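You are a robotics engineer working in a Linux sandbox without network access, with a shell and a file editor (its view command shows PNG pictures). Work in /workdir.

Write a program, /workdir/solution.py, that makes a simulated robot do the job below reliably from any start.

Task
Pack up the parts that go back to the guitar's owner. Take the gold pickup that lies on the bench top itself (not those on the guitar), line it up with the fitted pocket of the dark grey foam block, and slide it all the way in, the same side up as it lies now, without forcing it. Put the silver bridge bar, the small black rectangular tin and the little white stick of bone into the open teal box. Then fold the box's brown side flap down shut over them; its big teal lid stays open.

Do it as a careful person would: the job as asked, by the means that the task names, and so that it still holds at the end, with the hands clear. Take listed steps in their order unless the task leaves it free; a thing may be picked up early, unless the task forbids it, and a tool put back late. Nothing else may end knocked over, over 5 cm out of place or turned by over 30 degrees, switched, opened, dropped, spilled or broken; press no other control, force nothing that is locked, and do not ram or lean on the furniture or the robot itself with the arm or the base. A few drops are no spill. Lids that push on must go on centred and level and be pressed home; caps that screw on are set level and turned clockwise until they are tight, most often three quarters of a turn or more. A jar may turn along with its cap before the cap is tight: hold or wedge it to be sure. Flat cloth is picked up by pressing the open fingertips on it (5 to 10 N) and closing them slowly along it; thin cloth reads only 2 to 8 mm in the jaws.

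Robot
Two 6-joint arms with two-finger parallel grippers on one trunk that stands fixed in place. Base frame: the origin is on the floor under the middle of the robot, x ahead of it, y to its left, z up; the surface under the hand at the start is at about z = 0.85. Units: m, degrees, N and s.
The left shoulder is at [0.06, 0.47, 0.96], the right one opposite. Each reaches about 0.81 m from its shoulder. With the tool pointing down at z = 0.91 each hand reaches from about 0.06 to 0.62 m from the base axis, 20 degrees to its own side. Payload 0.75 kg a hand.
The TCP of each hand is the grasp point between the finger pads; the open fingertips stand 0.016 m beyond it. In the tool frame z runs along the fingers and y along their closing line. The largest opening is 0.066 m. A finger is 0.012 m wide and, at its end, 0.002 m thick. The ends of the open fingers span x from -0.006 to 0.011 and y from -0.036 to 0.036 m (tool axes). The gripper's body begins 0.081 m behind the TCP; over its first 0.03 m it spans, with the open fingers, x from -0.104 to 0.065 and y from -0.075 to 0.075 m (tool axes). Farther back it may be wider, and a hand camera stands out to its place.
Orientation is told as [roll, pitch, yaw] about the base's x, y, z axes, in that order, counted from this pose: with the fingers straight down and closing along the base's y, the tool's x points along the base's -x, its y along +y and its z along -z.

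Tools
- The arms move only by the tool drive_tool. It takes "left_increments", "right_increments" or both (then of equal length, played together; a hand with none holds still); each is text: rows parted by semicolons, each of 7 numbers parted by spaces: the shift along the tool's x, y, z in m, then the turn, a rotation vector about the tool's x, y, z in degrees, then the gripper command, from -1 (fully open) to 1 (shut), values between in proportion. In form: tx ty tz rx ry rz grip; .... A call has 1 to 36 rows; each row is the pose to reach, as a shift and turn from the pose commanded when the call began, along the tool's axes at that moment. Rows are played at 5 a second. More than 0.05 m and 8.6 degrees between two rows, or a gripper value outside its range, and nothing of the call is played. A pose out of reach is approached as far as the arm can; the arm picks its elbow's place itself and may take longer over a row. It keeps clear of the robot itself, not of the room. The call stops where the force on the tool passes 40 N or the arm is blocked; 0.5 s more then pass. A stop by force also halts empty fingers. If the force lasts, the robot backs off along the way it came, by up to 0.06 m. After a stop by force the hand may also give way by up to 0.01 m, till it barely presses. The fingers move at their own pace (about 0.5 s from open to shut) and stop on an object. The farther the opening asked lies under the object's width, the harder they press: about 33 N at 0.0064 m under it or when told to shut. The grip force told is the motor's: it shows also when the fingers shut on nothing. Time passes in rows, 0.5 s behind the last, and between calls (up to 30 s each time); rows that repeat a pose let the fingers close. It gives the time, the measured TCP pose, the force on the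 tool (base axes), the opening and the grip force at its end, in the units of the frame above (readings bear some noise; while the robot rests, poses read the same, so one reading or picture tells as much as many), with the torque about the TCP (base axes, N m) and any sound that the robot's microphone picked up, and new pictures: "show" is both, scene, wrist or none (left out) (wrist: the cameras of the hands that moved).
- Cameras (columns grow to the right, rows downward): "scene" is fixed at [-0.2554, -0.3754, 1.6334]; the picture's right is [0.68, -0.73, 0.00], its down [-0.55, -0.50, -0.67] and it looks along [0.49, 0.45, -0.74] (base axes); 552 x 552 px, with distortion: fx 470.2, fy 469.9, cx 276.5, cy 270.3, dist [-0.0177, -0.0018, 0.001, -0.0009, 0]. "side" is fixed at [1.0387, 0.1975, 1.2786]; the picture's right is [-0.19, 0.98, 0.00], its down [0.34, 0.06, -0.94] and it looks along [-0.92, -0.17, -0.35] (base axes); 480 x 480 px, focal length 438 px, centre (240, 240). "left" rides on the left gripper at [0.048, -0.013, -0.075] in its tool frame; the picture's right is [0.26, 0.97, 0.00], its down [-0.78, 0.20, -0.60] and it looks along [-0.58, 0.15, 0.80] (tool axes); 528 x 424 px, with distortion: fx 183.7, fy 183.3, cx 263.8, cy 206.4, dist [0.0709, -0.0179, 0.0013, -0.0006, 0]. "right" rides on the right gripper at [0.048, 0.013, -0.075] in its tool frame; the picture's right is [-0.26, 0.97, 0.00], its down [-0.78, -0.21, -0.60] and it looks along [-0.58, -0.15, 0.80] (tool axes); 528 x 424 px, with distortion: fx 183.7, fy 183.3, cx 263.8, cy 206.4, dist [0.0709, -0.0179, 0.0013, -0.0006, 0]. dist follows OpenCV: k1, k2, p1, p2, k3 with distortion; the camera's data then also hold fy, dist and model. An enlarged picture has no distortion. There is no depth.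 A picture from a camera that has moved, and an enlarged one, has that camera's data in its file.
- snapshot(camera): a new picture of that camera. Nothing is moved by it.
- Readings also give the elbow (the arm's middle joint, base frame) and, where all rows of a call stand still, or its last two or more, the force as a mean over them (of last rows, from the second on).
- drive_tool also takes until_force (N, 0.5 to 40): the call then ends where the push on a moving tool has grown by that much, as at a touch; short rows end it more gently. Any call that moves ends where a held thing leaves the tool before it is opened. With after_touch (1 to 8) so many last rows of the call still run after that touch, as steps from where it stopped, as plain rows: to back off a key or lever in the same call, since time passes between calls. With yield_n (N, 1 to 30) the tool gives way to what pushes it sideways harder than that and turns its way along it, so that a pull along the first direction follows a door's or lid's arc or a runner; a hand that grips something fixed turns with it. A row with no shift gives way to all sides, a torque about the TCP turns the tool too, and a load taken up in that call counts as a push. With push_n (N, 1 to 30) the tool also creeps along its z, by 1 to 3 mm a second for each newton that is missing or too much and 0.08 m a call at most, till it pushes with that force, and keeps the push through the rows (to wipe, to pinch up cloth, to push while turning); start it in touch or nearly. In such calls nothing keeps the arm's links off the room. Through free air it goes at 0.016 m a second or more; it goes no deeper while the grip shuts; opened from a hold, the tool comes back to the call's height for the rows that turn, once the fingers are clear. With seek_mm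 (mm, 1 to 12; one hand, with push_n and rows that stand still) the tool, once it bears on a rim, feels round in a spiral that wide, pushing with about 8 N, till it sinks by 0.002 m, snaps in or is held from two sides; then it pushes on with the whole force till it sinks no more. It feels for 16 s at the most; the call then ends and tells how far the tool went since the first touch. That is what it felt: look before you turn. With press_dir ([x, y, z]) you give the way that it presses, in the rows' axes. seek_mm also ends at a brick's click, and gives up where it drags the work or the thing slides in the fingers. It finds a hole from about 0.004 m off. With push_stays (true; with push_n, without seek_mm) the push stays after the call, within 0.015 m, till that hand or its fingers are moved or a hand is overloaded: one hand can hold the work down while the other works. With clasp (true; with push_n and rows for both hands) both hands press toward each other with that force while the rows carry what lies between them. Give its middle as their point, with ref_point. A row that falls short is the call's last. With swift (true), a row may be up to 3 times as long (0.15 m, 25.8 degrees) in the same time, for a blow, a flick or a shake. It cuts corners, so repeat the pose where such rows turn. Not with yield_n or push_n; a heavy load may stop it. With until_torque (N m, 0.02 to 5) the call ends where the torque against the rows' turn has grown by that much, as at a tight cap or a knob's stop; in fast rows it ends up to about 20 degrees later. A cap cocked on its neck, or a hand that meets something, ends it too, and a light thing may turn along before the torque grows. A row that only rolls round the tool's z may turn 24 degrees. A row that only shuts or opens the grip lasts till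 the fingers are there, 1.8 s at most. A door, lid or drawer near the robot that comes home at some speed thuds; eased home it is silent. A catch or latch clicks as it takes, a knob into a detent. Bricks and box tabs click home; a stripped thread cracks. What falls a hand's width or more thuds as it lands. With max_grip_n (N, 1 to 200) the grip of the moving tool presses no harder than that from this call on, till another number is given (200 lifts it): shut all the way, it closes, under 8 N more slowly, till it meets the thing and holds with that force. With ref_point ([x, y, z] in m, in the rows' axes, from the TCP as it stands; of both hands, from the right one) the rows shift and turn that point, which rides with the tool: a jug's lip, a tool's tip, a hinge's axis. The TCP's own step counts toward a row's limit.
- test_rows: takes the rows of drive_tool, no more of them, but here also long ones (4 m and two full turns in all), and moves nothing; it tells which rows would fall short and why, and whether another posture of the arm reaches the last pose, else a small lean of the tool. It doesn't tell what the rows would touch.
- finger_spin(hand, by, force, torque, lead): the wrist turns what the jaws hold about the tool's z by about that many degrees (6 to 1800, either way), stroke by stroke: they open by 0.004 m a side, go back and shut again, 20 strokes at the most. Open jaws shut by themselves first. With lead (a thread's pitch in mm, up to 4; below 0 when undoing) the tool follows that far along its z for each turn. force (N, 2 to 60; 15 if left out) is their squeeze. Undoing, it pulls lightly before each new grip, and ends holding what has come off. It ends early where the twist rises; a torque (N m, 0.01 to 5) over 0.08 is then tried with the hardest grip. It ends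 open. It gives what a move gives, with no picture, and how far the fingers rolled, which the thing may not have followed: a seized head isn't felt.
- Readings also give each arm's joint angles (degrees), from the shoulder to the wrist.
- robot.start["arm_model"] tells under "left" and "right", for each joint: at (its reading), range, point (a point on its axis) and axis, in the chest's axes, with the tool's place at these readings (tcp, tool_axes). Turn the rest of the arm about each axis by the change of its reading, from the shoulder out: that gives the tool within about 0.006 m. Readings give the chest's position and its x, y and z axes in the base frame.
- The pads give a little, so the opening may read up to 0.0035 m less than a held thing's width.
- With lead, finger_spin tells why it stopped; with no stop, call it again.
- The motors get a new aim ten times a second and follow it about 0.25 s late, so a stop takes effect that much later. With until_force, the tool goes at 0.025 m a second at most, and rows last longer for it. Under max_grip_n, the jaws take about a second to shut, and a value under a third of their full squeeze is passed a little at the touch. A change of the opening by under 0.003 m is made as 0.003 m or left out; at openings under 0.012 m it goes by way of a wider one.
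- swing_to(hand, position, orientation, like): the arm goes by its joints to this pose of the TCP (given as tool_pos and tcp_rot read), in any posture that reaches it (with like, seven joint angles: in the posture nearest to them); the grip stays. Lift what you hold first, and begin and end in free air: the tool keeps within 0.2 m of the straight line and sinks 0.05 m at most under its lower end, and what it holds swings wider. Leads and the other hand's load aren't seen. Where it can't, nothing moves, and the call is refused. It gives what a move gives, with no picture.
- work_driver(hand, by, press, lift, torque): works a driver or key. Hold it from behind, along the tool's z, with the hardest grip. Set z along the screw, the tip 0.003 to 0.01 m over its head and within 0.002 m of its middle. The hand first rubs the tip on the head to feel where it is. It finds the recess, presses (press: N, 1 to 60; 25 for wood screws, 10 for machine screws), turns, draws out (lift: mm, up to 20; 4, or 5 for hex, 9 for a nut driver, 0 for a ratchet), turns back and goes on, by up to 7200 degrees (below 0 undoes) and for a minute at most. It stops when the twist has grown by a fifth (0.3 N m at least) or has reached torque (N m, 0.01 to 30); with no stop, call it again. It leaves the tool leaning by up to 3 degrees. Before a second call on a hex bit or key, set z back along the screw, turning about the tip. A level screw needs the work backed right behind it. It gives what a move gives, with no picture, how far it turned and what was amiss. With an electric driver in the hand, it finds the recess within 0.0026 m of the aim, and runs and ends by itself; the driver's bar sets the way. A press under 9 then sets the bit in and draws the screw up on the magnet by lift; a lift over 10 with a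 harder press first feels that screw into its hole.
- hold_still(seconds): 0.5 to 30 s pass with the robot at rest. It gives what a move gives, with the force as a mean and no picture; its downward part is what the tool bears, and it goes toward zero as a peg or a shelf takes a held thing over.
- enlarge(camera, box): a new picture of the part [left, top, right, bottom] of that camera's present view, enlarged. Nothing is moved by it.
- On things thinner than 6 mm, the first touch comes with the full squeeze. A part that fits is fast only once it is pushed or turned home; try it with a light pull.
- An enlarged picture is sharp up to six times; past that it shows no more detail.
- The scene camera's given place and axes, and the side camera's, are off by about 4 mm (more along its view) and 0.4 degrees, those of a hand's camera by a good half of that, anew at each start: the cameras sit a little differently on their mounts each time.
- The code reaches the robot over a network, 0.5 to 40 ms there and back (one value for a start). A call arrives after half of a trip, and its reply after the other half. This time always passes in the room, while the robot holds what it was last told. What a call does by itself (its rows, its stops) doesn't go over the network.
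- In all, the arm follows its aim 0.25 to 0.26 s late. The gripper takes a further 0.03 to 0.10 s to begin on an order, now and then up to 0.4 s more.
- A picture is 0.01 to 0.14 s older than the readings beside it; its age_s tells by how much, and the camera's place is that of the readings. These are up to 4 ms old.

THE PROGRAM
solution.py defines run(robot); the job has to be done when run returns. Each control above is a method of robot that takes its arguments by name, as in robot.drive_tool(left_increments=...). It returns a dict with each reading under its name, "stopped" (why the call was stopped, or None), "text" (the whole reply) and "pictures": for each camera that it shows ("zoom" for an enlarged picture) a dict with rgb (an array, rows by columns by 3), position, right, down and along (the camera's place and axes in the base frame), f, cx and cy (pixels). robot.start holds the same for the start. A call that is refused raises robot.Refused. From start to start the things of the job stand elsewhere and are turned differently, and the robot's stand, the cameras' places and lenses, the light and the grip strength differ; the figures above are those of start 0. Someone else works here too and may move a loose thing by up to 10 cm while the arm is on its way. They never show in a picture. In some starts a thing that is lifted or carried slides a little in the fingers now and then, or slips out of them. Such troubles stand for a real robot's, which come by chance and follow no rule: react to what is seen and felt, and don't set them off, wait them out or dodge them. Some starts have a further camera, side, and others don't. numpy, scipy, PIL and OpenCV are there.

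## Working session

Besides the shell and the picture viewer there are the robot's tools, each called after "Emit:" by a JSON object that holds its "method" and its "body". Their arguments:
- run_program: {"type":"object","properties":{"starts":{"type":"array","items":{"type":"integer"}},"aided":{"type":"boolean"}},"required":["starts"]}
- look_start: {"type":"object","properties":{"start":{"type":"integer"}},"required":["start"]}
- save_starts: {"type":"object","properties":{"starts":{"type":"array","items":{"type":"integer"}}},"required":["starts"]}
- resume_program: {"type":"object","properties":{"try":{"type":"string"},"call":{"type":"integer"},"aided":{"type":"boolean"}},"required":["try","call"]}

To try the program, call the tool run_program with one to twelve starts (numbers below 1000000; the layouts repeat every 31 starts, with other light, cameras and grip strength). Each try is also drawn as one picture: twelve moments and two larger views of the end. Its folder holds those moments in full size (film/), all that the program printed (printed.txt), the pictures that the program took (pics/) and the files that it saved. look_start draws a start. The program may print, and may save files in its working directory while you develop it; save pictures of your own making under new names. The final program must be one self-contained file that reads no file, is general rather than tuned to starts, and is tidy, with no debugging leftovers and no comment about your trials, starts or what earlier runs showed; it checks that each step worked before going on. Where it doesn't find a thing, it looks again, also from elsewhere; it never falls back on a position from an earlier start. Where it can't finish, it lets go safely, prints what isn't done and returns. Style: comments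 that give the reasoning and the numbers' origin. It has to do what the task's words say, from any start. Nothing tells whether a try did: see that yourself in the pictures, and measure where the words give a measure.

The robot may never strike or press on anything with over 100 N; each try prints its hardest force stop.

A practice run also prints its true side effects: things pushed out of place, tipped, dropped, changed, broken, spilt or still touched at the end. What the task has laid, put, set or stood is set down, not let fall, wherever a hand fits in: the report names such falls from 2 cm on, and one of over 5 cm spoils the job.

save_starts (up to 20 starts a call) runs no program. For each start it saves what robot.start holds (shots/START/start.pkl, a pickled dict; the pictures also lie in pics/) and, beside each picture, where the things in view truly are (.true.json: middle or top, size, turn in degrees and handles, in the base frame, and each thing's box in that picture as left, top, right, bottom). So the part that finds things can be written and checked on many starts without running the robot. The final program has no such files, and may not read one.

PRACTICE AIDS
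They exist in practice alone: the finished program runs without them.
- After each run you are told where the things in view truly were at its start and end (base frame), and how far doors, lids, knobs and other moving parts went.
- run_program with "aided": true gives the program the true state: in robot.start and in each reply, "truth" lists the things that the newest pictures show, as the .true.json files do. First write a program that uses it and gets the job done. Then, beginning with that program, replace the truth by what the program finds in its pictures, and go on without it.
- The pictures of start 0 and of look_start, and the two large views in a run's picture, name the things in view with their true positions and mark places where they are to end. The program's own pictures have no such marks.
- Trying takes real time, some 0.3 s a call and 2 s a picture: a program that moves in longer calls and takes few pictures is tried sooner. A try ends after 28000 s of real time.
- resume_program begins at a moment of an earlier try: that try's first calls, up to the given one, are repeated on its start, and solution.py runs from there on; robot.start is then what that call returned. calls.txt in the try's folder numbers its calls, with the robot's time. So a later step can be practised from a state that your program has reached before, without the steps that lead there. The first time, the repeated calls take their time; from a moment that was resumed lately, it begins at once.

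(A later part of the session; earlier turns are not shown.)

Emit:
{"method": "run_program", "body": {"starts": [157,158,159,160,161,162,163,164,165,166,167,168]}}

```text
start 157: the program ran to its end; ended at 315 s after 175 calls; force stops 0; side effects: none; picture: runs/046_start157/film.png
truly, at the start (base frame, m): new neck pickup middle [0.313, 0.28, 0.865], turned -53.0 degrees; foam tray pocket top [0.348, 0.118, 0.854], turned -128.0 degrees; nickel guitar bridge middle [0.334, -0.249, 0.857], turned -88.0 degrees; pickup box top [0.341, -0.05, 0.853], turned 90.0 degrees; pick tin middle [0.489, -0.204, 0.854], turned -25.0 degrees; bone nut blank middle [0.345, -0.325, 0.854], turned 21.0 degrees; box flap middle [0.342, -0.133, 0.932], turned to 126.0 degrees (shut 0.0, open 170.0); box lid middle [0.239, -0.051, 0.974], turned to 118.2 degrees (shut 0.0, open 175.0); foam tray middle [0.351, 0.117, 0.862], turned -128.0 degrees; pickup box middle [0.341, -0.05, 0.878], turned 90.0 degrees; pick tin lid middle [0.489, -0.205, 0.86], turned to -0.0 degrees (shut 0.0, open 120.0); guitar pick middle [0.546, -0.25, 0.851], turned -80.0 degrees; guitar pick middle [0.546, -0.321, 0.851], turned 40.0 degrees; gold control knob middle [0.552, -0.065, 0.857], turned -90.0 degrees; gold control knob middle [0.548, 0.172, 0.857], turned -90.0 degrees; alcohol pad dish middle [0.665, -0.29, 0.858], turned -90.0 degrees
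truly, at the end (base frame, m): new neck pickup middle [0.339, 0.119, 0.869], turned -127.0 degrees; foam tray pocket top [0.34, 0.119, 0.854], turned -127.0 degrees; nickel guitar bridge middle [0.345, -0.024, 0.86], turned 0.0 degrees; pickup box top [0.34, -0.051, 0.853], turned 90.0 degrees; pick tin middle [0.36, -0.073, 0.857], turned 89.0 degrees; bone nut blank middle [0.312, -0.066, 0.857], turned 93.0 degrees; box flap middle [0.341, -0.086, 0.907], turned to -0.0 degrees (shut 0.0, open 170.0); felt oil dauber middle [0.56, 0.43, 0.877], turned -55.0 degrees; soldering block middle [0.57, -0.485, 0.859], turned -90.0 degrees; felt polishing block middle [0.575, 0.515, 0.864], turned -114.0 degrees; guitar pick middle [0.546, -0.321, 0.851], turned 40.0 degrees; oil pad tin middle [0.58, 0.61, 0.856], turned -90.0 degrees
truly, parts that move: box flap turns from 0 (shut) to 170 (open) degrees: 126 at the start, -0 to 126.1 on the way, -0 at the end; box lid turns from 0 (shut) to 175 (open) degrees: 118.2 at the start, 118.2 to 118.6 on the way, 118.6 at the end; pick tin lid turns from 0 (shut) to 120 (open) degrees: -0 at the start, -0 to -0 on the way, -0 at the end; neck tone pot shaft turns from 0 (shut) to 300 (open) degrees: 95 at the start, 95 to 95 on the way, 95 at the end; vibrato arm turns from 0 (shut) to 130 (open) degrees: 0 at the start, 0 to 0 on the way, 0 at the end
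Done.

start 158: the program ran to its end; ended at 350 s after 192 calls; force stops 0; side effects: none; picture: runs/046_start158/film.png
truly, at the start (base frame, m): new neck pickup middle [0.256, 0.257, 0.865], turned 105.0 degrees; foam tray pocket top [0.266, 0.091, 0.854], turned -20.0 degrees; nickel guitar bridge middle [0.302, -0.191, 0.857], turned 62.0 degrees; pickup box top [0.417, -0.07, 0.853], turned -90.0 degrees; pick tin middle [0.44, -0.278, 0.854], turned 76.0 degrees; bone nut blank middle [0.392, -0.338, 0.854], turned 97.0 degrees; box flap middle [0.416, 0.013, 0.932], turned to 126.0 degrees (shut 0.0, open 170.0); foam tray middle [0.266, 0.095, 0.862], turned -20.0 degrees; pick tin lid middle [0.441, -0.278, 0.86], turned to -0.0 degrees (shut 0.0, open 120.0); pickup box middle [0.417, -0.07, 0.878], turned -90.0 degrees; box lid middle [0.519, -0.07, 0.974], turned to 118.2 degrees (shut 0.0, open 175.0); guitar pick middle [0.496, -0.25, 0.851], turned -80.0 degrees; guitar pick middle [0.496, -0.321, 0.851], turned 40.0 degrees; gold control knob middle [0.502, -0.065, 0.857], turned -90.0 degrees; gold control knob middle [0.498, 0.172, 0.857], turned -90.0 degrees; alcohol pad dish middle [0.615, -0.29, 0.858], turned -90.0 degrees
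truly, at the end (base frame, m): new neck pickup middle [0.261, 0.1, 0.869], turned 161.0 degrees; foam tray pocket top [0.262, 0.099, 0.854], turned -19.0 degrees; nickel guitar bridge middle [0.414, -0.042, 0.86], turned -180.0 degrees; pick tin middle [0.438, -0.083, 0.857], turned -90.0 degrees; bone nut blank middle [0.397, -0.082, 0.857], turned 89.0 degrees; box flap middle [0.416, -0.038, 0.907], turned to -0.0 degrees (shut 0.0, open 170.0); soldering block middle [0.52, -0.485, 0.859], turned -90.0 degrees; guitar pick middle [0.496, -0.321, 0.851], turned 40.0 degrees; brass wool tip cleaner middle [0.55, -0.67, 0.863], turned -90.0 degrees; gold control knob middle [0.535, 0.28, 0.857], turned -90.0 degrees; gold guitar bridge middle [0.505, 0.745, 0.857], turned -76.0 degrees; guitar pick middle [0.496, -0.25, 0.851], turned -80.0 degrees; guitar pick middle [0.592, -0.379, 0.853], turned 110.0 degrees
truly, parts that move: box flap turns from 0 (shut) to 170 (open) degrees: 126 at the start, -0 to 126.1 on the way, -0 at the end; pick tin lid turns from 0 (shut) to 120 (open) degrees: -0 at the start, -0 to 0.6 on the way, -0 at the end; box lid turns from 0 (shut) to 175 (open) degrees: 118.2 at the start, 118.2 to 118.4 on the way, 118.4 at the end; vibrato arm turns from 0 (shut) to 130 (open) degrees: 0 at the start, 0 to 0 on the way, 0 at the end; neck tone pot shaft turns from 0 (shut) to 300 (open) degrees: 95 at the start, 95 to 95 on the way, 95 at the end; neck volume pot shaft turns from 0 (shut) to 300 (open) degrees: 150 at the start, 150 to 150 on the way, 150 at the end
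Done.

start 159: the program ran to its end; ended at 372 s after 213 calls; force stops 0; side effects: none; picture: runs/046_start159/film.png
truly, at the start (base frame, m): new neck pickup middle [0.248, 0.404, 0.865], turned 49.0 degrees; foam tray pocket top [0.288, 0.283, 0.854], turned -86.0 degrees; nickel guitar bridge middle [0.287, -0.323, 0.857], turned -124.0 degrees; pickup box top [0.37, 0.044, 0.853], turned 43.0 degrees; pick tin middle [0.409, -0.212, 0.854], turned -113.0 degrees; bone nut blank middle [0.397, -0.266, 0.854], turned -157.0 degrees; box flap middle [0.31, -0.013, 0.932], turned to 126.0 degrees (shut 0.0, open 170.0); box lid middle [0.3, 0.119, 0.974], turned to 118.2 degrees (shut 0.0, open 175.0); pickup box middle [0.37, 0.044, 0.878], turned 43.0 degrees; foam tray middle [0.291, 0.284, 0.862], turned -86.0 degrees; pick tin lid middle [0.408, -0.212, 0.86], turned to -0.0 degrees (shut 0.0, open 120.0); gold control knob middle [0.498, 0.222, 0.857], turned -90.0 degrees; gold control knob middle [0.52, 0.26, 0.857], turned -90.0 degrees; guitar pick middle [0.496, -0.2, 0.851], turned -80.0 degrees; gold control knob middle [0.502, -0.015, 0.857], turned -90.0 degrees; guitar pick middle [0.496, -0.271, 0.851], turned 40.0 degrees
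truly, at the end (base frame, m): new neck pickup middle [0.282, 0.288, 0.869], turned 94.0 degrees; foam tray pocket top [0.282, 0.287, 0.854], turned -86.0 degrees; nickel guitar bridge middle [0.398, 0.067, 0.86], turned 134.0 degrees; pickup box top [0.371, 0.045, 0.853], turned 43.0 degrees; pick tin middle [0.382, 0.017, 0.857], turned -47.0 degrees; bone nut blank middle [0.366, 0.056, 0.857], turned -139.0 degrees; box flap middle [0.346, 0.021, 0.907], turned to -0.0 degrees (shut 0.0, open 170.0); foam tray middle [0.286, 0.289, 0.862], turned -86.0 degrees; felt oil dauber middle [0.51, 0.48, 0.877], turned -55.0 degrees; soldering block middle [0.52, -0.435, 0.859], turned -90.0 degrees; felt polishing block middle [0.525, 0.565, 0.864], turned -114.0 degrees; box lid middle [0.3, 0.12, 0.974], turned to 118.3 degrees (shut 0.0, open 175.0); brass wool tip cleaner middle [0.55, -0.62, 0.863], turned -90.0 degrees; guitar pick middle [0.496, -0.271, 0.851], turned 40.0 degrees; oil pad tin middle [0.53, 0.66, 0.856], turned -90.0 degrees; gold control knob middle [0.535, 0.33, 0.857], turned -90.0 degrees
truly, parts that move: box flap turns from 0 (shut) to 170 (open) degrees: 126 at the start, -0 to 126 on the way, -0 at the end; box lid turns from 0 (shut) to 175 (open) degrees: 118.2 at the start, 118.2 to 118.3 on the way, 118.3 at the end; pick tin lid turns from 0 (shut) to 120 (open) degrees: -0 at the start, -0 to -0 on the way, -0 at the end; neck tone pot shaft turns from 0 (shut) to 300 (open) degrees: 95 at the start, 95 to 95 on the way, 95 at the end; vibrato arm turns from 0 (shut) to 130 (open) degrees: 0 at the start, 0 to 0 on the way, 0 at the end
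Trouble: the left arm was stopped (stopped in row 6 (left hand): the held thing left the tool; the commanded pose is now the measured one).
Trouble: the tin is not where it was.
Done.

start 160: the program ran to its end; ended at 311 s after 179 calls; force stops 0; side effects: none; picture: runs/046_start160/film.png
truly, at the start (base frame, m): new neck pickup middle [0.398, 0.344, 0.865], turned -67.0 degrees; foam tray pocket top [0.308, 0.194, 0.854], turned -59.0 degrees; nickel guitar bridge middle [0.338, -0.24, 0.857], turned 96.0 degrees; pickup box top [0.319, -0.092, 0.853], turned 68.0 degrees; pick tin middle [0.388, -0.218, 0.854], turned 31.0 degrees; bone nut blank middle [0.42, -0.329, 0.854], turned 35.0 degrees; box flap middle [0.288, -0.169, 0.932], turned to 126.0 degrees (shut 0.0, open 170.0); box lid middle [0.224, -0.054, 0.974], turned to 118.2 degrees (shut 0.0, open 175.0); pickup box middle [0.319, -0.092, 0.878], turned 68.0 degrees; foam tray middle [0.311, 0.197, 0.862], turned -59.0 degrees; pick tin lid middle [0.388, -0.219, 0.86], turned to -0.0 degrees (shut 0.0, open 120.0); gold control knob middle [0.498, 0.172, 0.857], turned -90.0 degrees; gold control knob middle [0.502, -0.065, 0.857], turned -90.0 degrees; gold control knob middle [0.52, 0.21, 0.857], turned -90.0 degrees; guitar pick middle [0.496, -0.25, 0.851], turned -80.0 degrees; guitar pick middle [0.496, -0.321, 0.851], turned 40.0 degrees
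truly, at the end (base frame, m): new neck pickup middle [0.309, 0.203, 0.869], turned -59.0 degrees; foam tray pocket top [0.31, 0.203, 0.854], turned -59.0 degrees; nickel guitar bridge middle [0.327, -0.064, 0.86], turned 158.0 degrees; pickup box top [0.32, -0.09, 0.853], turned 68.0 degrees; pick tin middle [0.334, -0.112, 0.857], turned 67.0 degrees; bone nut blank middle [0.297, -0.095, 0.857], turned 70.0 degrees; box flap middle [0.308, -0.122, 0.907], turned to -0.0 degrees (shut 0.0, open 170.0); felt oil dauber middle [0.51, 0.43, 0.877], turned -55.0 degrees; felt polishing block middle [0.525, 0.515, 0.864], turned -114.0 degrees; soldering block middle [0.52, -0.485, 0.859], turned -90.0 degrees; foam tray middle [0.312, 0.205, 0.862], turned -59.0 degrees; oil pad tin middle [0.53, 0.61, 0.856], turned -90.0 degrees; guitar pick middle [0.496, -0.321, 0.851], turned 40.0 degrees; brass wool tip cleaner middle [0.55, -0.67, 0.863], turned -90.0 degrees; guitar pick middle [0.496, -0.25, 0.851], turned -80.0 degrees; gold control knob middle [0.535, 0.28, 0.857], turned -90.0 degrees
truly, parts that move: box flap turns from 0 (shut) to 170 (open) degrees: 126 at the start, -0 to 126 on the way, -0 at the end; box lid turns from 0 (shut) to 175 (open) degrees: 118.2 at the start, 118.2 to 118.3 on the way, 118.3 at the end; pick tin lid turns from 0 (shut) to 120 (open) degrees: -0 at the start, -0 to 0.1 on the way, -0 at the end; neck tone pot shaft turns from 0 (shut) to 300 (open) degrees: 95 at the start, 95 to 95 on the way, 95 at the end
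Done.

start 161: the program ran to its end; ended at 339 s after 189 calls; force stops 2, the hardest at 40 N; side effects: none; picture: runs/046_start161/film.png
truly, at the start (base frame, m): new neck pickup middle [0.443, 0.421, 0.865], turned -21.0 degrees; foam tray pocket top [0.393, 0.163, 0.854], turned -100.0 degrees; nickel guitar bridge middle [0.308, -0.183, 0.857], turned -168.0 degrees; pickup box top [0.443, -0.05, 0.853], turned -3.0 degrees; pick tin middle [0.46, -0.26, 0.854], turned 97.0 degrees; bone nut blank middle [0.517, -0.306, 0.854], turned -24.0 degrees; box flap middle [0.36, -0.047, 0.932], turned to 126.0 degrees (shut 0.0, open 170.0); box lid middle [0.448, 0.052, 0.974], turned to 118.2 degrees (shut 0.0, open 175.0); foam tray middle [0.397, 0.164, 0.862], turned -100.0 degrees; pickup box middle [0.443, -0.05, 0.878], turned -3.0 degrees; pick tin lid middle [0.461, -0.26, 0.86], turned to -0.0 degrees (shut 0.0, open 120.0); guitar pick middle [0.546, -0.2, 0.851], turned -80.0 degrees; guitar pick middle [0.546, -0.271, 0.851], turned 40.0 degrees; gold control knob middle [0.552, -0.015, 0.857], turned -90.0 degrees; gold control knob middle [0.548, 0.222, 0.857], turned -90.0 degrees; gold control knob middle [0.57, 0.26, 0.857], turned -90.0 degrees
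truly, at the end (base frame, m): new neck pickup middle [0.396, 0.169, 0.869], turned 81.0 degrees; foam tray pocket top [0.396, 0.168, 0.854], turned -100.0 degrees; nickel guitar bridge middle [0.452, -0.013, 0.86], turned -3.0 degrees; pickup box top [0.444, -0.05, 0.853], turned -3.0 degrees; pick tin middle [0.462, -0.062, 0.857], turned -93.0 degrees; bone nut blank middle [0.424, -0.061, 0.857], turned 86.0 degrees; box flap middle [0.41, -0.049, 0.907], turned to -0.0 degrees (shut 0.0, open 170.0); felt oil dauber middle [0.56, 0.48, 0.877], turned -55.0 degrees; soldering block middle [0.57, -0.435, 0.859], turned -90.0 degrees; felt polishing block middle [0.575, 0.565, 0.864], turned -114.0 degrees; foam tray middle [0.399, 0.169, 0.862], turned -100.0 degrees; brass wool tip cleaner middle [0.6, -0.62, 0.863], turned -90.0 degrees; oil pad tin middle [0.58, 0.66, 0.856], turned -90.0 degrees; gold control knob middle [0.585, 0.33, 0.857], turned -90.0 degrees; guitar pick middle [0.546, -0.271, 0.851], turned 40.0 degrees
truly, parts that move: box flap turns from 0 (shut) to 170 (open) degrees: 126 at the start, -0 to 126 on the way, -0 at the end; box lid turns from 0 (shut) to 175 (open) degrees: 118.2 at the start, 118.2 to 118.3 on the way, 118.3 at the end; pick tin lid turns from 0 (shut) to 120 (open) degrees: -0 at the start, -0 to 0.7 on the way, -0 at the end; neck tone pot shaft turns from 0 (shut) to 300 (open) degrees: 95 at the start, 95 to 95 on the way, 95 at the end; meter key slides from 0 (shut) to 2 (open) mm: -0 at the start, -0 to -0 on the way, -0 at the end; vibrato arm turns from 0 (shut) to 130 (open) degrees: 0 at the start, 0 to 0 on the way, 0 at the end
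Trouble: the right arm was stopped (stopped in row 5 (right hand): the force on the tool passed its limit at 40 N (the readings are from after the stop); the commanded pose is now the measured one).
Done.

start 162: the program ran to its end; ended at 336 s after 178 calls; force stops 0; side effects: none; picture: runs/046_start162/film.png
truly, at the start (base frame, m): new neck pickup middle [0.405, 0.253, 0.865], turned 32.0 degrees; foam tray pocket top [0.41, 0.122, 0.854], turned 156.0 degrees; nickel guitar bridge middle [0.423, -0.329, 0.857], turned 44.0 degrees; pickup box top [0.413, -0.082, 0.853], turned 64.0 degrees; pick tin middle [0.44, -0.212, 0.854], turned -13.0 degrees; bone nut blank middle [0.506, -0.445, 0.854], turned 15.0 degrees; box flap middle [0.377, -0.157, 0.932], turned to 126.0 degrees (shut 0.0, open 170.0); box lid middle [0.321, -0.037, 0.974], turned to 118.2 degrees (shut 0.0, open 175.0); pickup box middle [0.413, -0.082, 0.878], turned 64.0 degrees; foam tray middle [0.41, 0.118, 0.862], turned 156.0 degrees; pick tin lid middle [0.44, -0.213, 0.86], turned to -0.0 degrees (shut 0.0, open 120.0); gold control knob middle [0.548, 0.122, 0.857], turned -90.0 degrees; gold control knob middle [0.552, -0.115, 0.857], turned -90.0 degrees; gold control knob middle [0.57, 0.16, 0.857], turned -90.0 degrees; guitar pick middle [0.546, -0.3, 0.851], turned -80.0 degrees; guitar pick middle [0.546, -0.371, 0.851], turned 40.0 degrees
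truly, at the end (base frame, m): new neck pickup middle [0.406, 0.131, 0.869], turned 157.0 degrees; foam tray pocket top [0.407, 0.13, 0.854], turned 157.0 degrees; nickel guitar bridge middle [0.428, -0.063, 0.86], turned -27.0 degrees; pickup box top [0.412, -0.085, 0.853], turned 64.0 degrees; pick tin middle [0.426, -0.117, 0.857], turned -82.0 degrees; bone nut blank middle [0.389, -0.086, 0.857], turned 66.0 degrees; box flap middle [0.397, -0.116, 0.907], turned to -0.0 degrees (shut 0.0, open 170.0); felt oil dauber middle [0.56, 0.38, 0.877], turned -55.0 degrees; felt polishing block middle [0.575, 0.465, 0.864], turned -114.0 degrees; soldering block middle [0.57, -0.535, 0.859], turned -90.0 degrees; guitar pick middle [0.546, -0.371, 0.851], turned 40.0 degrees; oil pad tin middle [0.58, 0.56, 0.856], turned -90.0 degrees; guitar pick middle [0.546, -0.3, 0.851], turned -80.0 degrees; gold guitar bridge middle [0.555, 0.695, 0.857], turned -76.0 degrees
truly, parts that move: box flap turns from 0 (shut) to 170 (open) degrees: 126 at the start, -0 to 126.1 on the way, -0 at the end; box lid turns from 0 (shut) to 175 (open) degrees: 118.2 at the start, 118.2 to 118.4 on the way, 118.4 at the end; pick tin lid turns from 0 (shut) to 120 (open) degrees: -0 at the start, -0 to 0.3 on the way, -0 at the end; neck tone pot shaft turns from 0 (shut) to 300 (open) degrees: 95 at the start, 95 to 95 on the way, 95 at the end; vibrato arm turns from 0 (shut) to 130 (open) degrees: 0 at the start, 0 to 0 on the way, 0 at the end
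Done.

start 163: the program ran to its end; ended at 348 s after 191 calls; force stops 0; side effects: none; picture: runs/046_start163/film.png
truly, at the start (base frame, m): new neck pickup middle [0.287, 0.367, 0.865], turned 84.0 degrees; foam tray pocket top [0.326, 0.236, 0.854], turned -9.0 degrees; nickel guitar bridge middle [0.423, -0.272, 0.857], turned -86.0 degrees; pick tin middle [0.498, -0.36, 0.854], turned -86.0 degrees; bone nut blank middle [0.467, -0.193, 0.854], turned 35.0 degrees; box flap middle [0.412, 0.061, 0.932], turned to 126.0 degrees (shut 0.0, open 170.0); box lid middle [0.459, -0.063, 0.974], turned to 118.2 degrees (shut 0.0, open 175.0); pickup box middle [0.371, -0.01, 0.878], turned -121.0 degrees; foam tray middle [0.326, 0.24, 0.862], turned -9.0 degrees; gold control knob middle [0.552, -0.065, 0.857], turned -90.0 degrees; guitar pick middle [0.546, -0.25, 0.851], turned -80.0 degrees; gold control knob middle [0.548, 0.172, 0.857], turned -90.0 degrees; pick tin lid middle [0.497, -0.36, 0.86], turned to -0.0 degrees (shut 0.0, open 120.0); guitar pick middle [0.546, -0.321, 0.851], turned 40.0 degrees; gold control knob middle [0.57, 0.21, 0.857], turned -90.0 degrees; gold control knob middle [0.585, 0.28, 0.857], turned -90.0 degrees
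truly, at the end (base frame, m): new neck pickup middle [0.319, 0.231, 0.869], turned -9.0 degrees; foam tray pocket top [0.319, 0.231, 0.854], turned -9.0 degrees; nickel guitar bridge middle [0.381, 0.015, 0.86], turned 150.0 degrees; pick tin middle [0.383, -0.033, 0.857], turned -120.0 degrees; bone nut blank middle [0.344, -0.018, 0.857], turned 59.0 degrees; box flap middle [0.387, 0.017, 0.907], turned to -0.0 degrees (shut 0.0, open 170.0); foam tray middle [0.319, 0.234, 0.862], turned -9.0 degrees; felt oil dauber middle [0.56, 0.43, 0.877], turned -55.0 degrees; felt polishing block middle [0.575, 0.515, 0.864], turned -114.0 degrees; soldering block middle [0.57, -0.485, 0.859], turned -90.0 degrees; oil pad tin middle [0.58, 0.61, 0.856], turned -90.0 degrees; guitar pick middle [0.546, -0.321, 0.851], turned 40.0 degrees
truly, parts that move: box flap turns from 0 (shut) to 170 (open) degrees: 126 at the start, -0 to 126.1 on the way, -0 at the end; box lid turns from 0 (shut) to 175 (open) degrees: 118.2 at the start, 118.2 to 118.4 on the way, 118.4 at the end; pick tin lid turns from 0 (shut) to 120 (open) degrees: -0 at the start, -0 to -0 on the way, -0 at the end; neck tone pot shaft turns from 0 (shut) to 300 (open) degrees: 95 at the start, 95 to 95 on the way, 95 at the end
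Trouble: the flap cannot be made out.
Done.

start 164: the program ran to its end; ended at 1285 s after 597 calls; force stops 0; side effects: bridge bar was dropped, not set down; nickel guitar bridge was let fall 8 cm into its place; picture: runs/046_start164/film.png
truly, at the start (base frame, m): new neck pickup middle [0.332, 0.492, 0.865], turned 155.0 degrees; foam tray pocket top [0.351, 0.154, 0.854], turned -115.0 degrees; nickel guitar bridge middle [0.32, -0.202, 0.857], turned -166.0 degrees; pickup box top [0.282, -0.062, 0.853], turned -160.0 degrees; pick tin middle [0.434, -0.188, 0.854], turned -166.0 degrees; bone nut blank middle [0.411, -0.253, 0.854], turned -121.0 degrees; box flap middle [0.359, -0.033, 0.932], turned to 126.0 degrees (shut 0.0, open 170.0); box lid middle [0.316, -0.158, 0.974], turned to 118.2 degrees (shut 0.0, open 175.0); pickup box middle [0.282, -0.062, 0.878], turned -160.0 degrees; pick tin lid middle [0.434, -0.187, 0.86], turned to -0.0 degrees (shut 0.0, open 120.0); foam tray middle [0.355, 0.153, 0.862], turned -115.0 degrees; guitar pick middle [0.496, -0.2, 0.851], turned -80.0 degrees; guitar pick middle [0.496, -0.271, 0.851], turned 40.0 degrees; gold control knob middle [0.502, -0.015, 0.857], turned -90.0 degrees; gold control knob middle [0.498, 0.222, 0.857], turned -90.0 degrees; alcohol pad dish middle [0.615, -0.24, 0.858], turned -90.0 degrees
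truly, at the end (base frame, m): new neck pickup middle [0.343, 0.152, 0.869], turned 66.0 degrees; foam tray pocket top [0.343, 0.152, 0.854], turned -114.0 degrees; nickel guitar bridge middle [0.346, -0.13, 0.857], turned -165.0 degrees; pickup box top [0.281, -0.059, 0.853], turned -160.0 degrees; pick tin middle [0.287, -0.09, 0.857], turned 19.0 degrees; bone nut blank middle [0.583, -0.356, 0.855], turned 156.0 degrees; box flap middle [0.359, -0.03, 0.932], turned to 126.0 degrees (shut 0.0, open 170.0); felt oil dauber middle [0.51, 0.48, 0.877], turned -55.0 degrees; box lid middle [0.317, -0.156, 0.974], turned to 118.2 degrees (shut 0.0, open 175.0); soldering block middle [0.52, -0.435, 0.859], turned -90.0 degrees; felt polishing block middle [0.525, 0.565, 0.864], turned -114.0 degrees; brass wool tip cleaner middle [0.55, -0.62, 0.863], turned -90.0 degrees; oil pad tin middle [0.53, 0.66, 0.856], turned -90.0 degrees; guitar pick middle [0.496, -0.271, 0.851], turned 40.0 degrees; gold control knob middle [0.535, 0.33, 0.857], turned -90.0 degrees; foam tray middle [0.347, 0.151, 0.862], turned -114.0 degrees
truly, parts that move: box flap turns from 0 (shut) to 170 (open) degrees: 126 at the start, 126 to 126 on the way, 126 at the end; box lid turns from 0 (shut) to 175 (open) degrees: 118.2 at the start, 118.2 to 118.2 on the way, 118.2 at the end; pick tin lid turns from 0 (shut) to 120 (open) degrees: -0 at the start, -0 to -0 on the way, -0 at the end; neck tone pot shaft turns from 0 (shut) to 300 (open) degrees: 95 at the start, 95 to 95 on the way, 95 at the end; bridge tone pot shaft turns from 0 (shut) to 300 (open) degrees: 205 at the start, 205 to 205 on the way, 205 at the end; meter key slides from 0 (shut) to 2 (open) mm: -0 at the start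, -0 to -0 on the way, -0 at the end; vibrato arm turns from 0 (shut) to 130 (open) degrees: 0 at the start, 0 to 0 on the way, 0 at the end
Trouble: the right arm was stopped (stopped in row 7 (right hand): the held thing left the tool; the commanded pose is now the measured one).
Trouble: the right hand has no room to touch the bridge.
Trouble: the right hand has no room to touch the bridge.
Trouble: the right hand has no room to touch the bridge.
Trouble: the right hand has no room to touch the bridge.
Trouble: the right hand has no room to touch the bridge.
Trouble: the right hand has no room to touch the bridge.
Trouble: the right hand has no room to touch the bridge.
Trouble: the right hand has no room to touch the bridge.
Trouble: the right hand has no room to touch the bridge.
Trouble: the bone is not to be seen.
Trouble: the bone is not to be seen.
Trouble: the bone is not to be seen.
Trouble: the bone is not to be seen.
Trouble: the bone is not to be seen.
Trouble: the bone is not to be seen.
Trouble: the bone is not to be seen.
Trouble: the bone is not to be seen.
Trouble: the bone is not to be seen.
Trouble: the bone is not to be seen.
Trouble: the right hand has no room to touch the bridge.
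Trouble: the right hand has no room to touch the bridge.
Trouble: the bone is not to be seen.
Trouble: the bone is not to be seen.
Not done: the bridge is not seen in the box; the bone is not seen in the box; the flap is not shut.

start 165: the program ran to its end; ended at 363 s after 195 calls; force stops 0; side effects: none; picture: runs/046_start165/film.png
truly, at the start (base frame, m): new neck pickup middle [0.374, 0.277, 0.865], turned 127.0 degrees; foam tray pocket top [0.319, 0.113, 0.854], turned -80.0 degrees; nickel guitar bridge middle [0.293, -0.261, 0.857], turned -87.0 degrees; pickup box top [0.371, -0.062, 0.853], turned 109.0 degrees; pick tin middle [0.366, -0.301, 0.854], turned 26.0 degrees; bone nut blank middle [0.465, -0.331, 0.854], turned 100.0 degrees; box flap middle [0.398, -0.14, 0.932], turned to 126.0 degrees (shut 0.0, open 170.0); box lid middle [0.274, -0.095, 0.974], turned to 118.2 degrees (shut 0.0, open 175.0); foam tray middle [0.322, 0.115, 0.862], turned -80.0 degrees; pick tin lid middle [0.366, -0.302, 0.86], turned to -0.0 degrees (shut 0.0, open 120.0); pickup box middle [0.371, -0.062, 0.878], turned 109.0 degrees; guitar pick middle [0.496, -0.321, 0.851], turned 40.0 degrees; guitar pick middle [0.496, -0.25, 0.851], turned -80.0 degrees; gold control knob middle [0.502, -0.065, 0.857], turned -90.0 degrees; gold control knob middle [0.498, 0.172, 0.857], turned -90.0 degrees; soldering block middle [0.52, -0.485, 0.859], turned -90.0 degrees
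truly, at the end (base frame, m): new neck pickup middle [0.31, 0.118, 0.869], turned 100.0 degrees; foam tray pocket top [0.311, 0.118, 0.854], turned -80.0 degrees; nickel guitar bridge middle [0.395, -0.057, 0.86], turned 110.0 degrees; pickup box top [0.366, -0.06, 0.853], turned 108.0 degrees; pick tin middle [0.36, -0.085, 0.857], turned 20.0 degrees; bone nut blank middle [0.349, -0.046, 0.857], turned 18.0 degrees; box flap middle [0.377, -0.092, 0.907], turned to -0.0 degrees (shut 0.0, open 170.0); felt oil dauber middle [0.51, 0.43, 0.877], turned -55.0 degrees; soldering block middle [0.52, -0.485, 0.859], turned -90.0 degrees; felt polishing block middle [0.525, 0.515, 0.864], turned -114.0 degrees; guitar pick middle [0.496, -0.321, 0.851], turned 40.0 degrees; oil pad tin middle [0.53, 0.61, 0.856], turned -90.0 degrees; box lid middle [0.267, -0.092, 0.973], turned to 119.0 degrees (shut 0.0, open 175.0); brass wool tip cleaner middle [0.55, -0.67, 0.863], turned -90.0 degrees; guitar pick middle [0.496, -0.25, 0.851], turned -80.0 degrees; guitar pick middle [0.592, -0.379, 0.853], turned 110.0 degrees
truly, parts that move: box flap turns from 0 (shut) to 170 (open) degrees: 126 at the start, -0 to 126 on the way, -0 at the end; box lid turns from 0 (shut) to 175 (open) degrees: 118.2 at the start, 118.2 to 119 on the way, 119 at the end; pick tin lid turns from 0 (shut) to 120 (open) degrees: -0 at the start, -0 to 0.5 on the way, -0 at the end; neck tone pot shaft turns from 0 (shut) to 300 (open) degrees: 95 at the start, 95 to 95 on the way, 95 at the end; vibrato arm turns from 0 (shut) to 130 (open) degrees: 0 at the start, 0 to 0 on the way, 0 at the end
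Trouble: the bridge is not where it was.
Done.

start 166: the program ran to its end; ended at 339 s after 184 calls; force stops 0; side effects: none; picture: runs/046_start166/film.png
truly, at the start (base frame, m): new neck pickup middle [0.418, 0.422, 0.865], turned 16.0 degrees; foam tray pocket top [0.325, 0.161, 0.854], turned 63.0 degrees; nickel guitar bridge middle [0.373, -0.357, 0.857], turned -100.0 degrees; pickup box top [0.404, -0.103, 0.853], turned 132.0 degrees; pick tin middle [0.463, -0.273, 0.854], turned -50.0 degrees; bone nut blank middle [0.47, -0.363, 0.854], turned 111.0 degrees; box flap middle [0.459, -0.164, 0.932], turned to 126.0 degrees (shut 0.0, open 170.0); box lid middle [0.327, -0.171, 0.974], turned to 118.2 degrees (shut 0.0, open 175.0); gold guitar bridge middle [0.555, 0.745, 0.857], turned -76.0 degrees; oil pad tin middle [0.58, 0.61, 0.856], turned -90.0 degrees; pickup box middle [0.404, -0.103, 0.878], turned 132.0 degrees; felt polishing block middle [0.575, 0.515, 0.864], turned -114.0 degrees; pick tin lid middle [0.463, -0.273, 0.86], turned to -0.0 degrees (shut 0.0, open 120.0); mixing cup middle [0.56, 0.84, 0.867], turned -90.0 degrees; felt oil dauber middle [0.56, 0.43, 0.877], turned -55.0 degrees; guitar pick middle [0.546, -0.25, 0.851], turned -80.0 degrees
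truly, at the end (base frame, m): new neck pickup middle [0.316, 0.159, 0.869], turned -117.0 degrees; foam tray pocket top [0.317, 0.159, 0.854], turned 63.0 degrees; nickel guitar bridge middle [0.422, -0.08, 0.86], turned 132.0 degrees; pick tin middle [0.406, -0.128, 0.857], turned 42.0 degrees; bone nut blank middle [0.379, -0.095, 0.857], turned -138.0 degrees; box flap middle [0.425, -0.126, 0.907], turned to -0.0 degrees (shut 0.0, open 170.0); box lid middle [0.325, -0.169, 0.974], turned to 118.3 degrees (shut 0.0, open 175.0); felt oil dauber middle [0.56, 0.43, 0.877], turned -55.0 degrees; soldering block middle [0.57, -0.485, 0.859], turned -90.0 degrees; foam tray middle [0.314, 0.16, 0.862], turned 63.0 degrees; felt polishing block middle [0.575, 0.515, 0.864], turned -114.0 degrees; guitar pick middle [0.546, -0.321, 0.851], turned 40.0 degrees; oil pad tin middle [0.58, 0.61, 0.856], turned -90.0 degrees
truly, parts that move: box flap turns from 0 (shut) to 170 (open) degrees: 126 at the start, -0 to 126.1 on the way, -0 at the end; box lid turns from 0 (shut) to 175 (open) degrees: 118.2 at the start, 118.1 to 118.3 on the way, 118.3 at the end; pick tin lid turns from 0 (shut) to 120 (open) degrees: -0 at the start, -0 to -0 on the way, -0 at the end; meter key slides from 0 (shut) to 2 (open) mm: -0 at the start, -0 to -0 on the way, -0 at the end; neck tone pot shaft turns from 0 (shut) to 300 (open) degrees: 95 at the start, 95 to 95 on the way, 95 at the end; bridge tone pot shaft turns from 0 (shut) to 300 (open) degrees: 205 at the start, 205 to 205 on the way, 205 at the end; vibrato arm turns from 0 (shut) to 130 (open) degrees: 0 at the start, 0 to 0 on the way, 0 at the end; vibrato rocker turns from -2 (shut) to 12 (open) degrees: -0 at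 the start, -0 to -0 on the way, -0 at the end
Trouble: the bone is not where it was.
Done.

start 167: the program ran to its end; ended at 521 s after 268 calls; force stops 3, the hardest at 40 N; side effects: none; picture: runs/046_start167/film.png
truly, at the start (base frame, m): new neck pickup middle [0.266, 0.209, 0.865], turned 17.0 degrees; foam tray pocket top [0.362, 0.076, 0.854], turned 25.0 degrees; nickel guitar bridge middle [0.273, -0.31, 0.857], turned -113.0 degrees; pickup box top [0.374, -0.117, 0.853], turned -166.0 degrees; pick tin middle [0.403, -0.288, 0.854], turned -137.0 degrees; bone nut blank middle [0.451, -0.456, 0.854], turned 148.0 degrees; box flap middle [0.454, -0.097, 0.932], turned to 126.0 degrees (shut 0.0, open 170.0); foam tray middle [0.36, 0.079, 0.862], turned 25.0 degrees; box lid middle [0.398, -0.217, 0.974], turned to 118.2 degrees (shut 0.0, open 175.0); pickup box middle [0.374, -0.117, 0.878], turned -166.0 degrees; gold control knob middle [0.498, 0.122, 0.857], turned -90.0 degrees; gold control knob middle [0.502, -0.115, 0.857], turned -90.0 degrees; pick tin lid middle [0.403, -0.288, 0.86], turned to -0.0 degrees (shut 0.0, open 120.0); gold control knob middle [0.52, 0.16, 0.857], turned -90.0 degrees; gold control knob middle [0.535, 0.23, 0.857], turned -90.0 degrees; guitar pick middle [0.496, -0.3, 0.851], turned -80.0 degrees
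truly, at the end (base frame, m): new neck pickup middle [0.366, 0.084, 0.869], turned 25.0 degrees; foam tray pocket top [0.365, 0.084, 0.854], turned 25.0 degrees; nickel guitar bridge middle [0.402, -0.106, 0.86], turned 104.0 degrees; pickup box top [0.375, -0.116, 0.853], turned -166.0 degrees; pick tin middle [0.37, -0.138, 0.857], turned 14.0 degrees; bone nut blank middle [0.362, -0.099, 0.857], turned 13.0 degrees; box flap middle [0.408, -0.107, 0.907], turned to -0.0 degrees (shut 0.0, open 170.0); box lid middle [0.399, -0.215, 0.974], turned to 118.4 degrees (shut 0.0, open 175.0); felt oil dauber middle [0.51, 0.38, 0.877], turned -55.0 degrees; felt polishing block middle [0.525, 0.465, 0.864], turned -114.0 degrees; soldering block middle [0.52, -0.535, 0.859], turned -90.0 degrees; guitar pick middle [0.496, -0.371, 0.851], turned 40.0 degrees; oil pad tin middle [0.53, 0.56, 0.856], turned -90.0 degrees; guitar pick middle [0.496, -0.3, 0.851], turned -80.0 degrees; gold guitar bridge middle [0.505, 0.695, 0.857], turned -76.0 degrees; guitar pick middle [0.592, -0.43, 0.853], turned 110.0 degrees
truly, parts that move: box flap turns from 0 (shut) to 170 (open) degrees: 126 at the start, -0 to 126.1 on the way, -0 at the end; box lid turns from 0 (shut) to 175 (open) degrees: 118.2 at the start, 118.2 to 118.4 on the way, 118.4 at the end; pick tin lid turns from 0 (shut) to 120 (open) degrees: -0 at the start, -0 to -0 on the way, -0 at the end; neck tone pot shaft turns from 0 (shut) to 300 (open) degrees: 95 at the start, 95 to 95 on the way, 95 at the end; vibrato arm turns from 0 (shut) to 130 (open) degrees: 0 at the start, 0 to 0 on the way, 0 at the end; vibrato rocker turns from -2 (shut) to 12 (open) degrees: -0 at the start, -0 to -0 on the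 way, -0 at the end; bridge volume pot shaft turns from 0 (shut) to 300 (open) degrees: 260 at the start, 260 to 260 on the way, 260 at the end; bridge tone pot shaft turns from 0 (shut) to 300 (open) degrees: 205 at the start, 205 to 205 on the way, 205 at the end
Trouble: the tin is not where it was.
Trouble: the right hand has no room to take the tin.
Trouble: the fingers missed the tin.
Trouble: the right hand has no room to take the tin.
Trouble: the right arm was stopped (stopped in row 7 (right hand): the held thing left the tool; the commanded pose is now the measured one).
Trouble: the right arm was stopped (stopped in row 7 (right hand): the held thing left the tool; the commanded pose is now the measured one).
Done.

start 168: the program ran to its end; ended at 347 s after 181 calls; force stops 1, the hardest at 40 N; side effects: none; picture: runs/046_start168/film.png
truly, at the start (base frame, m): new neck pickup middle [0.43, 0.276, 0.865], turned -119.0 degrees; foam tray pocket top [0.423, 0.048, 0.854], turned 112.0 degrees; nickel guitar bridge middle [0.447, -0.222, 0.857], turned 133.0 degrees; pickup box top [0.326, -0.129, 0.853], turned -172.0 degrees; pick tin middle [0.468, -0.414, 0.854], turned -2.0 degrees; bone nut blank middle [0.449, -0.324, 0.854], turned -39.0 degrees; box flap middle [0.408, -0.117, 0.932], turned to 126.0 degrees (shut 0.0, open 170.0); box lid middle [0.341, -0.231, 0.974], turned to 118.2 degrees (shut 0.0, open 175.0); pickup box middle [0.326, -0.129, 0.878], turned -172.0 degrees; foam tray middle [0.42, 0.046, 0.862], turned 112.0 degrees; pick tin lid middle [0.468, -0.415, 0.86], turned to -0.0 degrees (shut 0.0, open 120.0); guitar pick middle [0.546, -0.3, 0.851], turned -80.0 degrees; gold control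 knob middle [0.552, -0.115, 0.857], turned -90.0 degrees; guitar pick middle [0.546, -0.371, 0.851], turned 40.0 degrees; gold control knob middle [0.548, 0.122, 0.857], turned -90.0 degrees; gold control knob middle [0.57, 0.16, 0.857], turned -90.0 degrees
truly, at the end (base frame, m): new neck pickup middle [0.427, 0.056, 0.869], turned -68.0 degrees; foam tray pocket top [0.427, 0.055, 0.854], turned 112.0 degrees; nickel guitar bridge middle [0.362, -0.127, 0.86], turned -81.0 degrees; pickup box top [0.326, -0.127, 0.853], turned -171.0 degrees; pick tin middle [0.32, -0.148, 0.857], turned -171.0 degrees; bone nut blank middle [0.309, -0.105, 0.857], turned 7.0 degrees; box flap middle [0.36, -0.121, 0.907], turned to -0.0 degrees (shut 0.0, open 170.0); box lid middle [0.341, -0.229, 0.974], turned to 118.6 degrees (shut 0.0, open 175.0); felt oil dauber middle [0.56, 0.38, 0.877], turned -55.0 degrees; soldering block middle [0.57, -0.535, 0.859], turned -90.0 degrees; felt polishing block middle [0.575, 0.465, 0.864], turned -114.0 degrees; guitar pick middle [0.546, -0.371, 0.851], turned 40.0 degrees; oil pad tin middle [0.58, 0.56, 0.856], turned -90.0 degrees; pick tin lid middle [0.319, -0.147, 0.863], turned to -0.0 degrees (shut 0.0, open 120.0); guitar pick middle [0.546, -0.3, 0.851], turned -80.0 degrees
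truly, parts that move: box flap turns from 0 (shut) to 170 (open) degrees: 126 at the start, -0 to 126 on the way, -0 at the end; box lid turns from 0 (shut) to 175 (open) degrees: 118.2 at the start, 118.2 to 118.6 on the way, 118.6 at the end; pick tin lid turns from 0 (shut) to 120 (open) degrees: -0 at the start, -0 to -0 on the way, -0 at the end; neck tone pot shaft turns from 0 (shut) to 300 (open) degrees: 95 at the start, 95 to 95 on the way, 95 at the end; vibrato arm turns from 0 (shut) to 130 (open) degrees: 0 at the start, 0 to 0 on the way, 0 at the end
Done.
```

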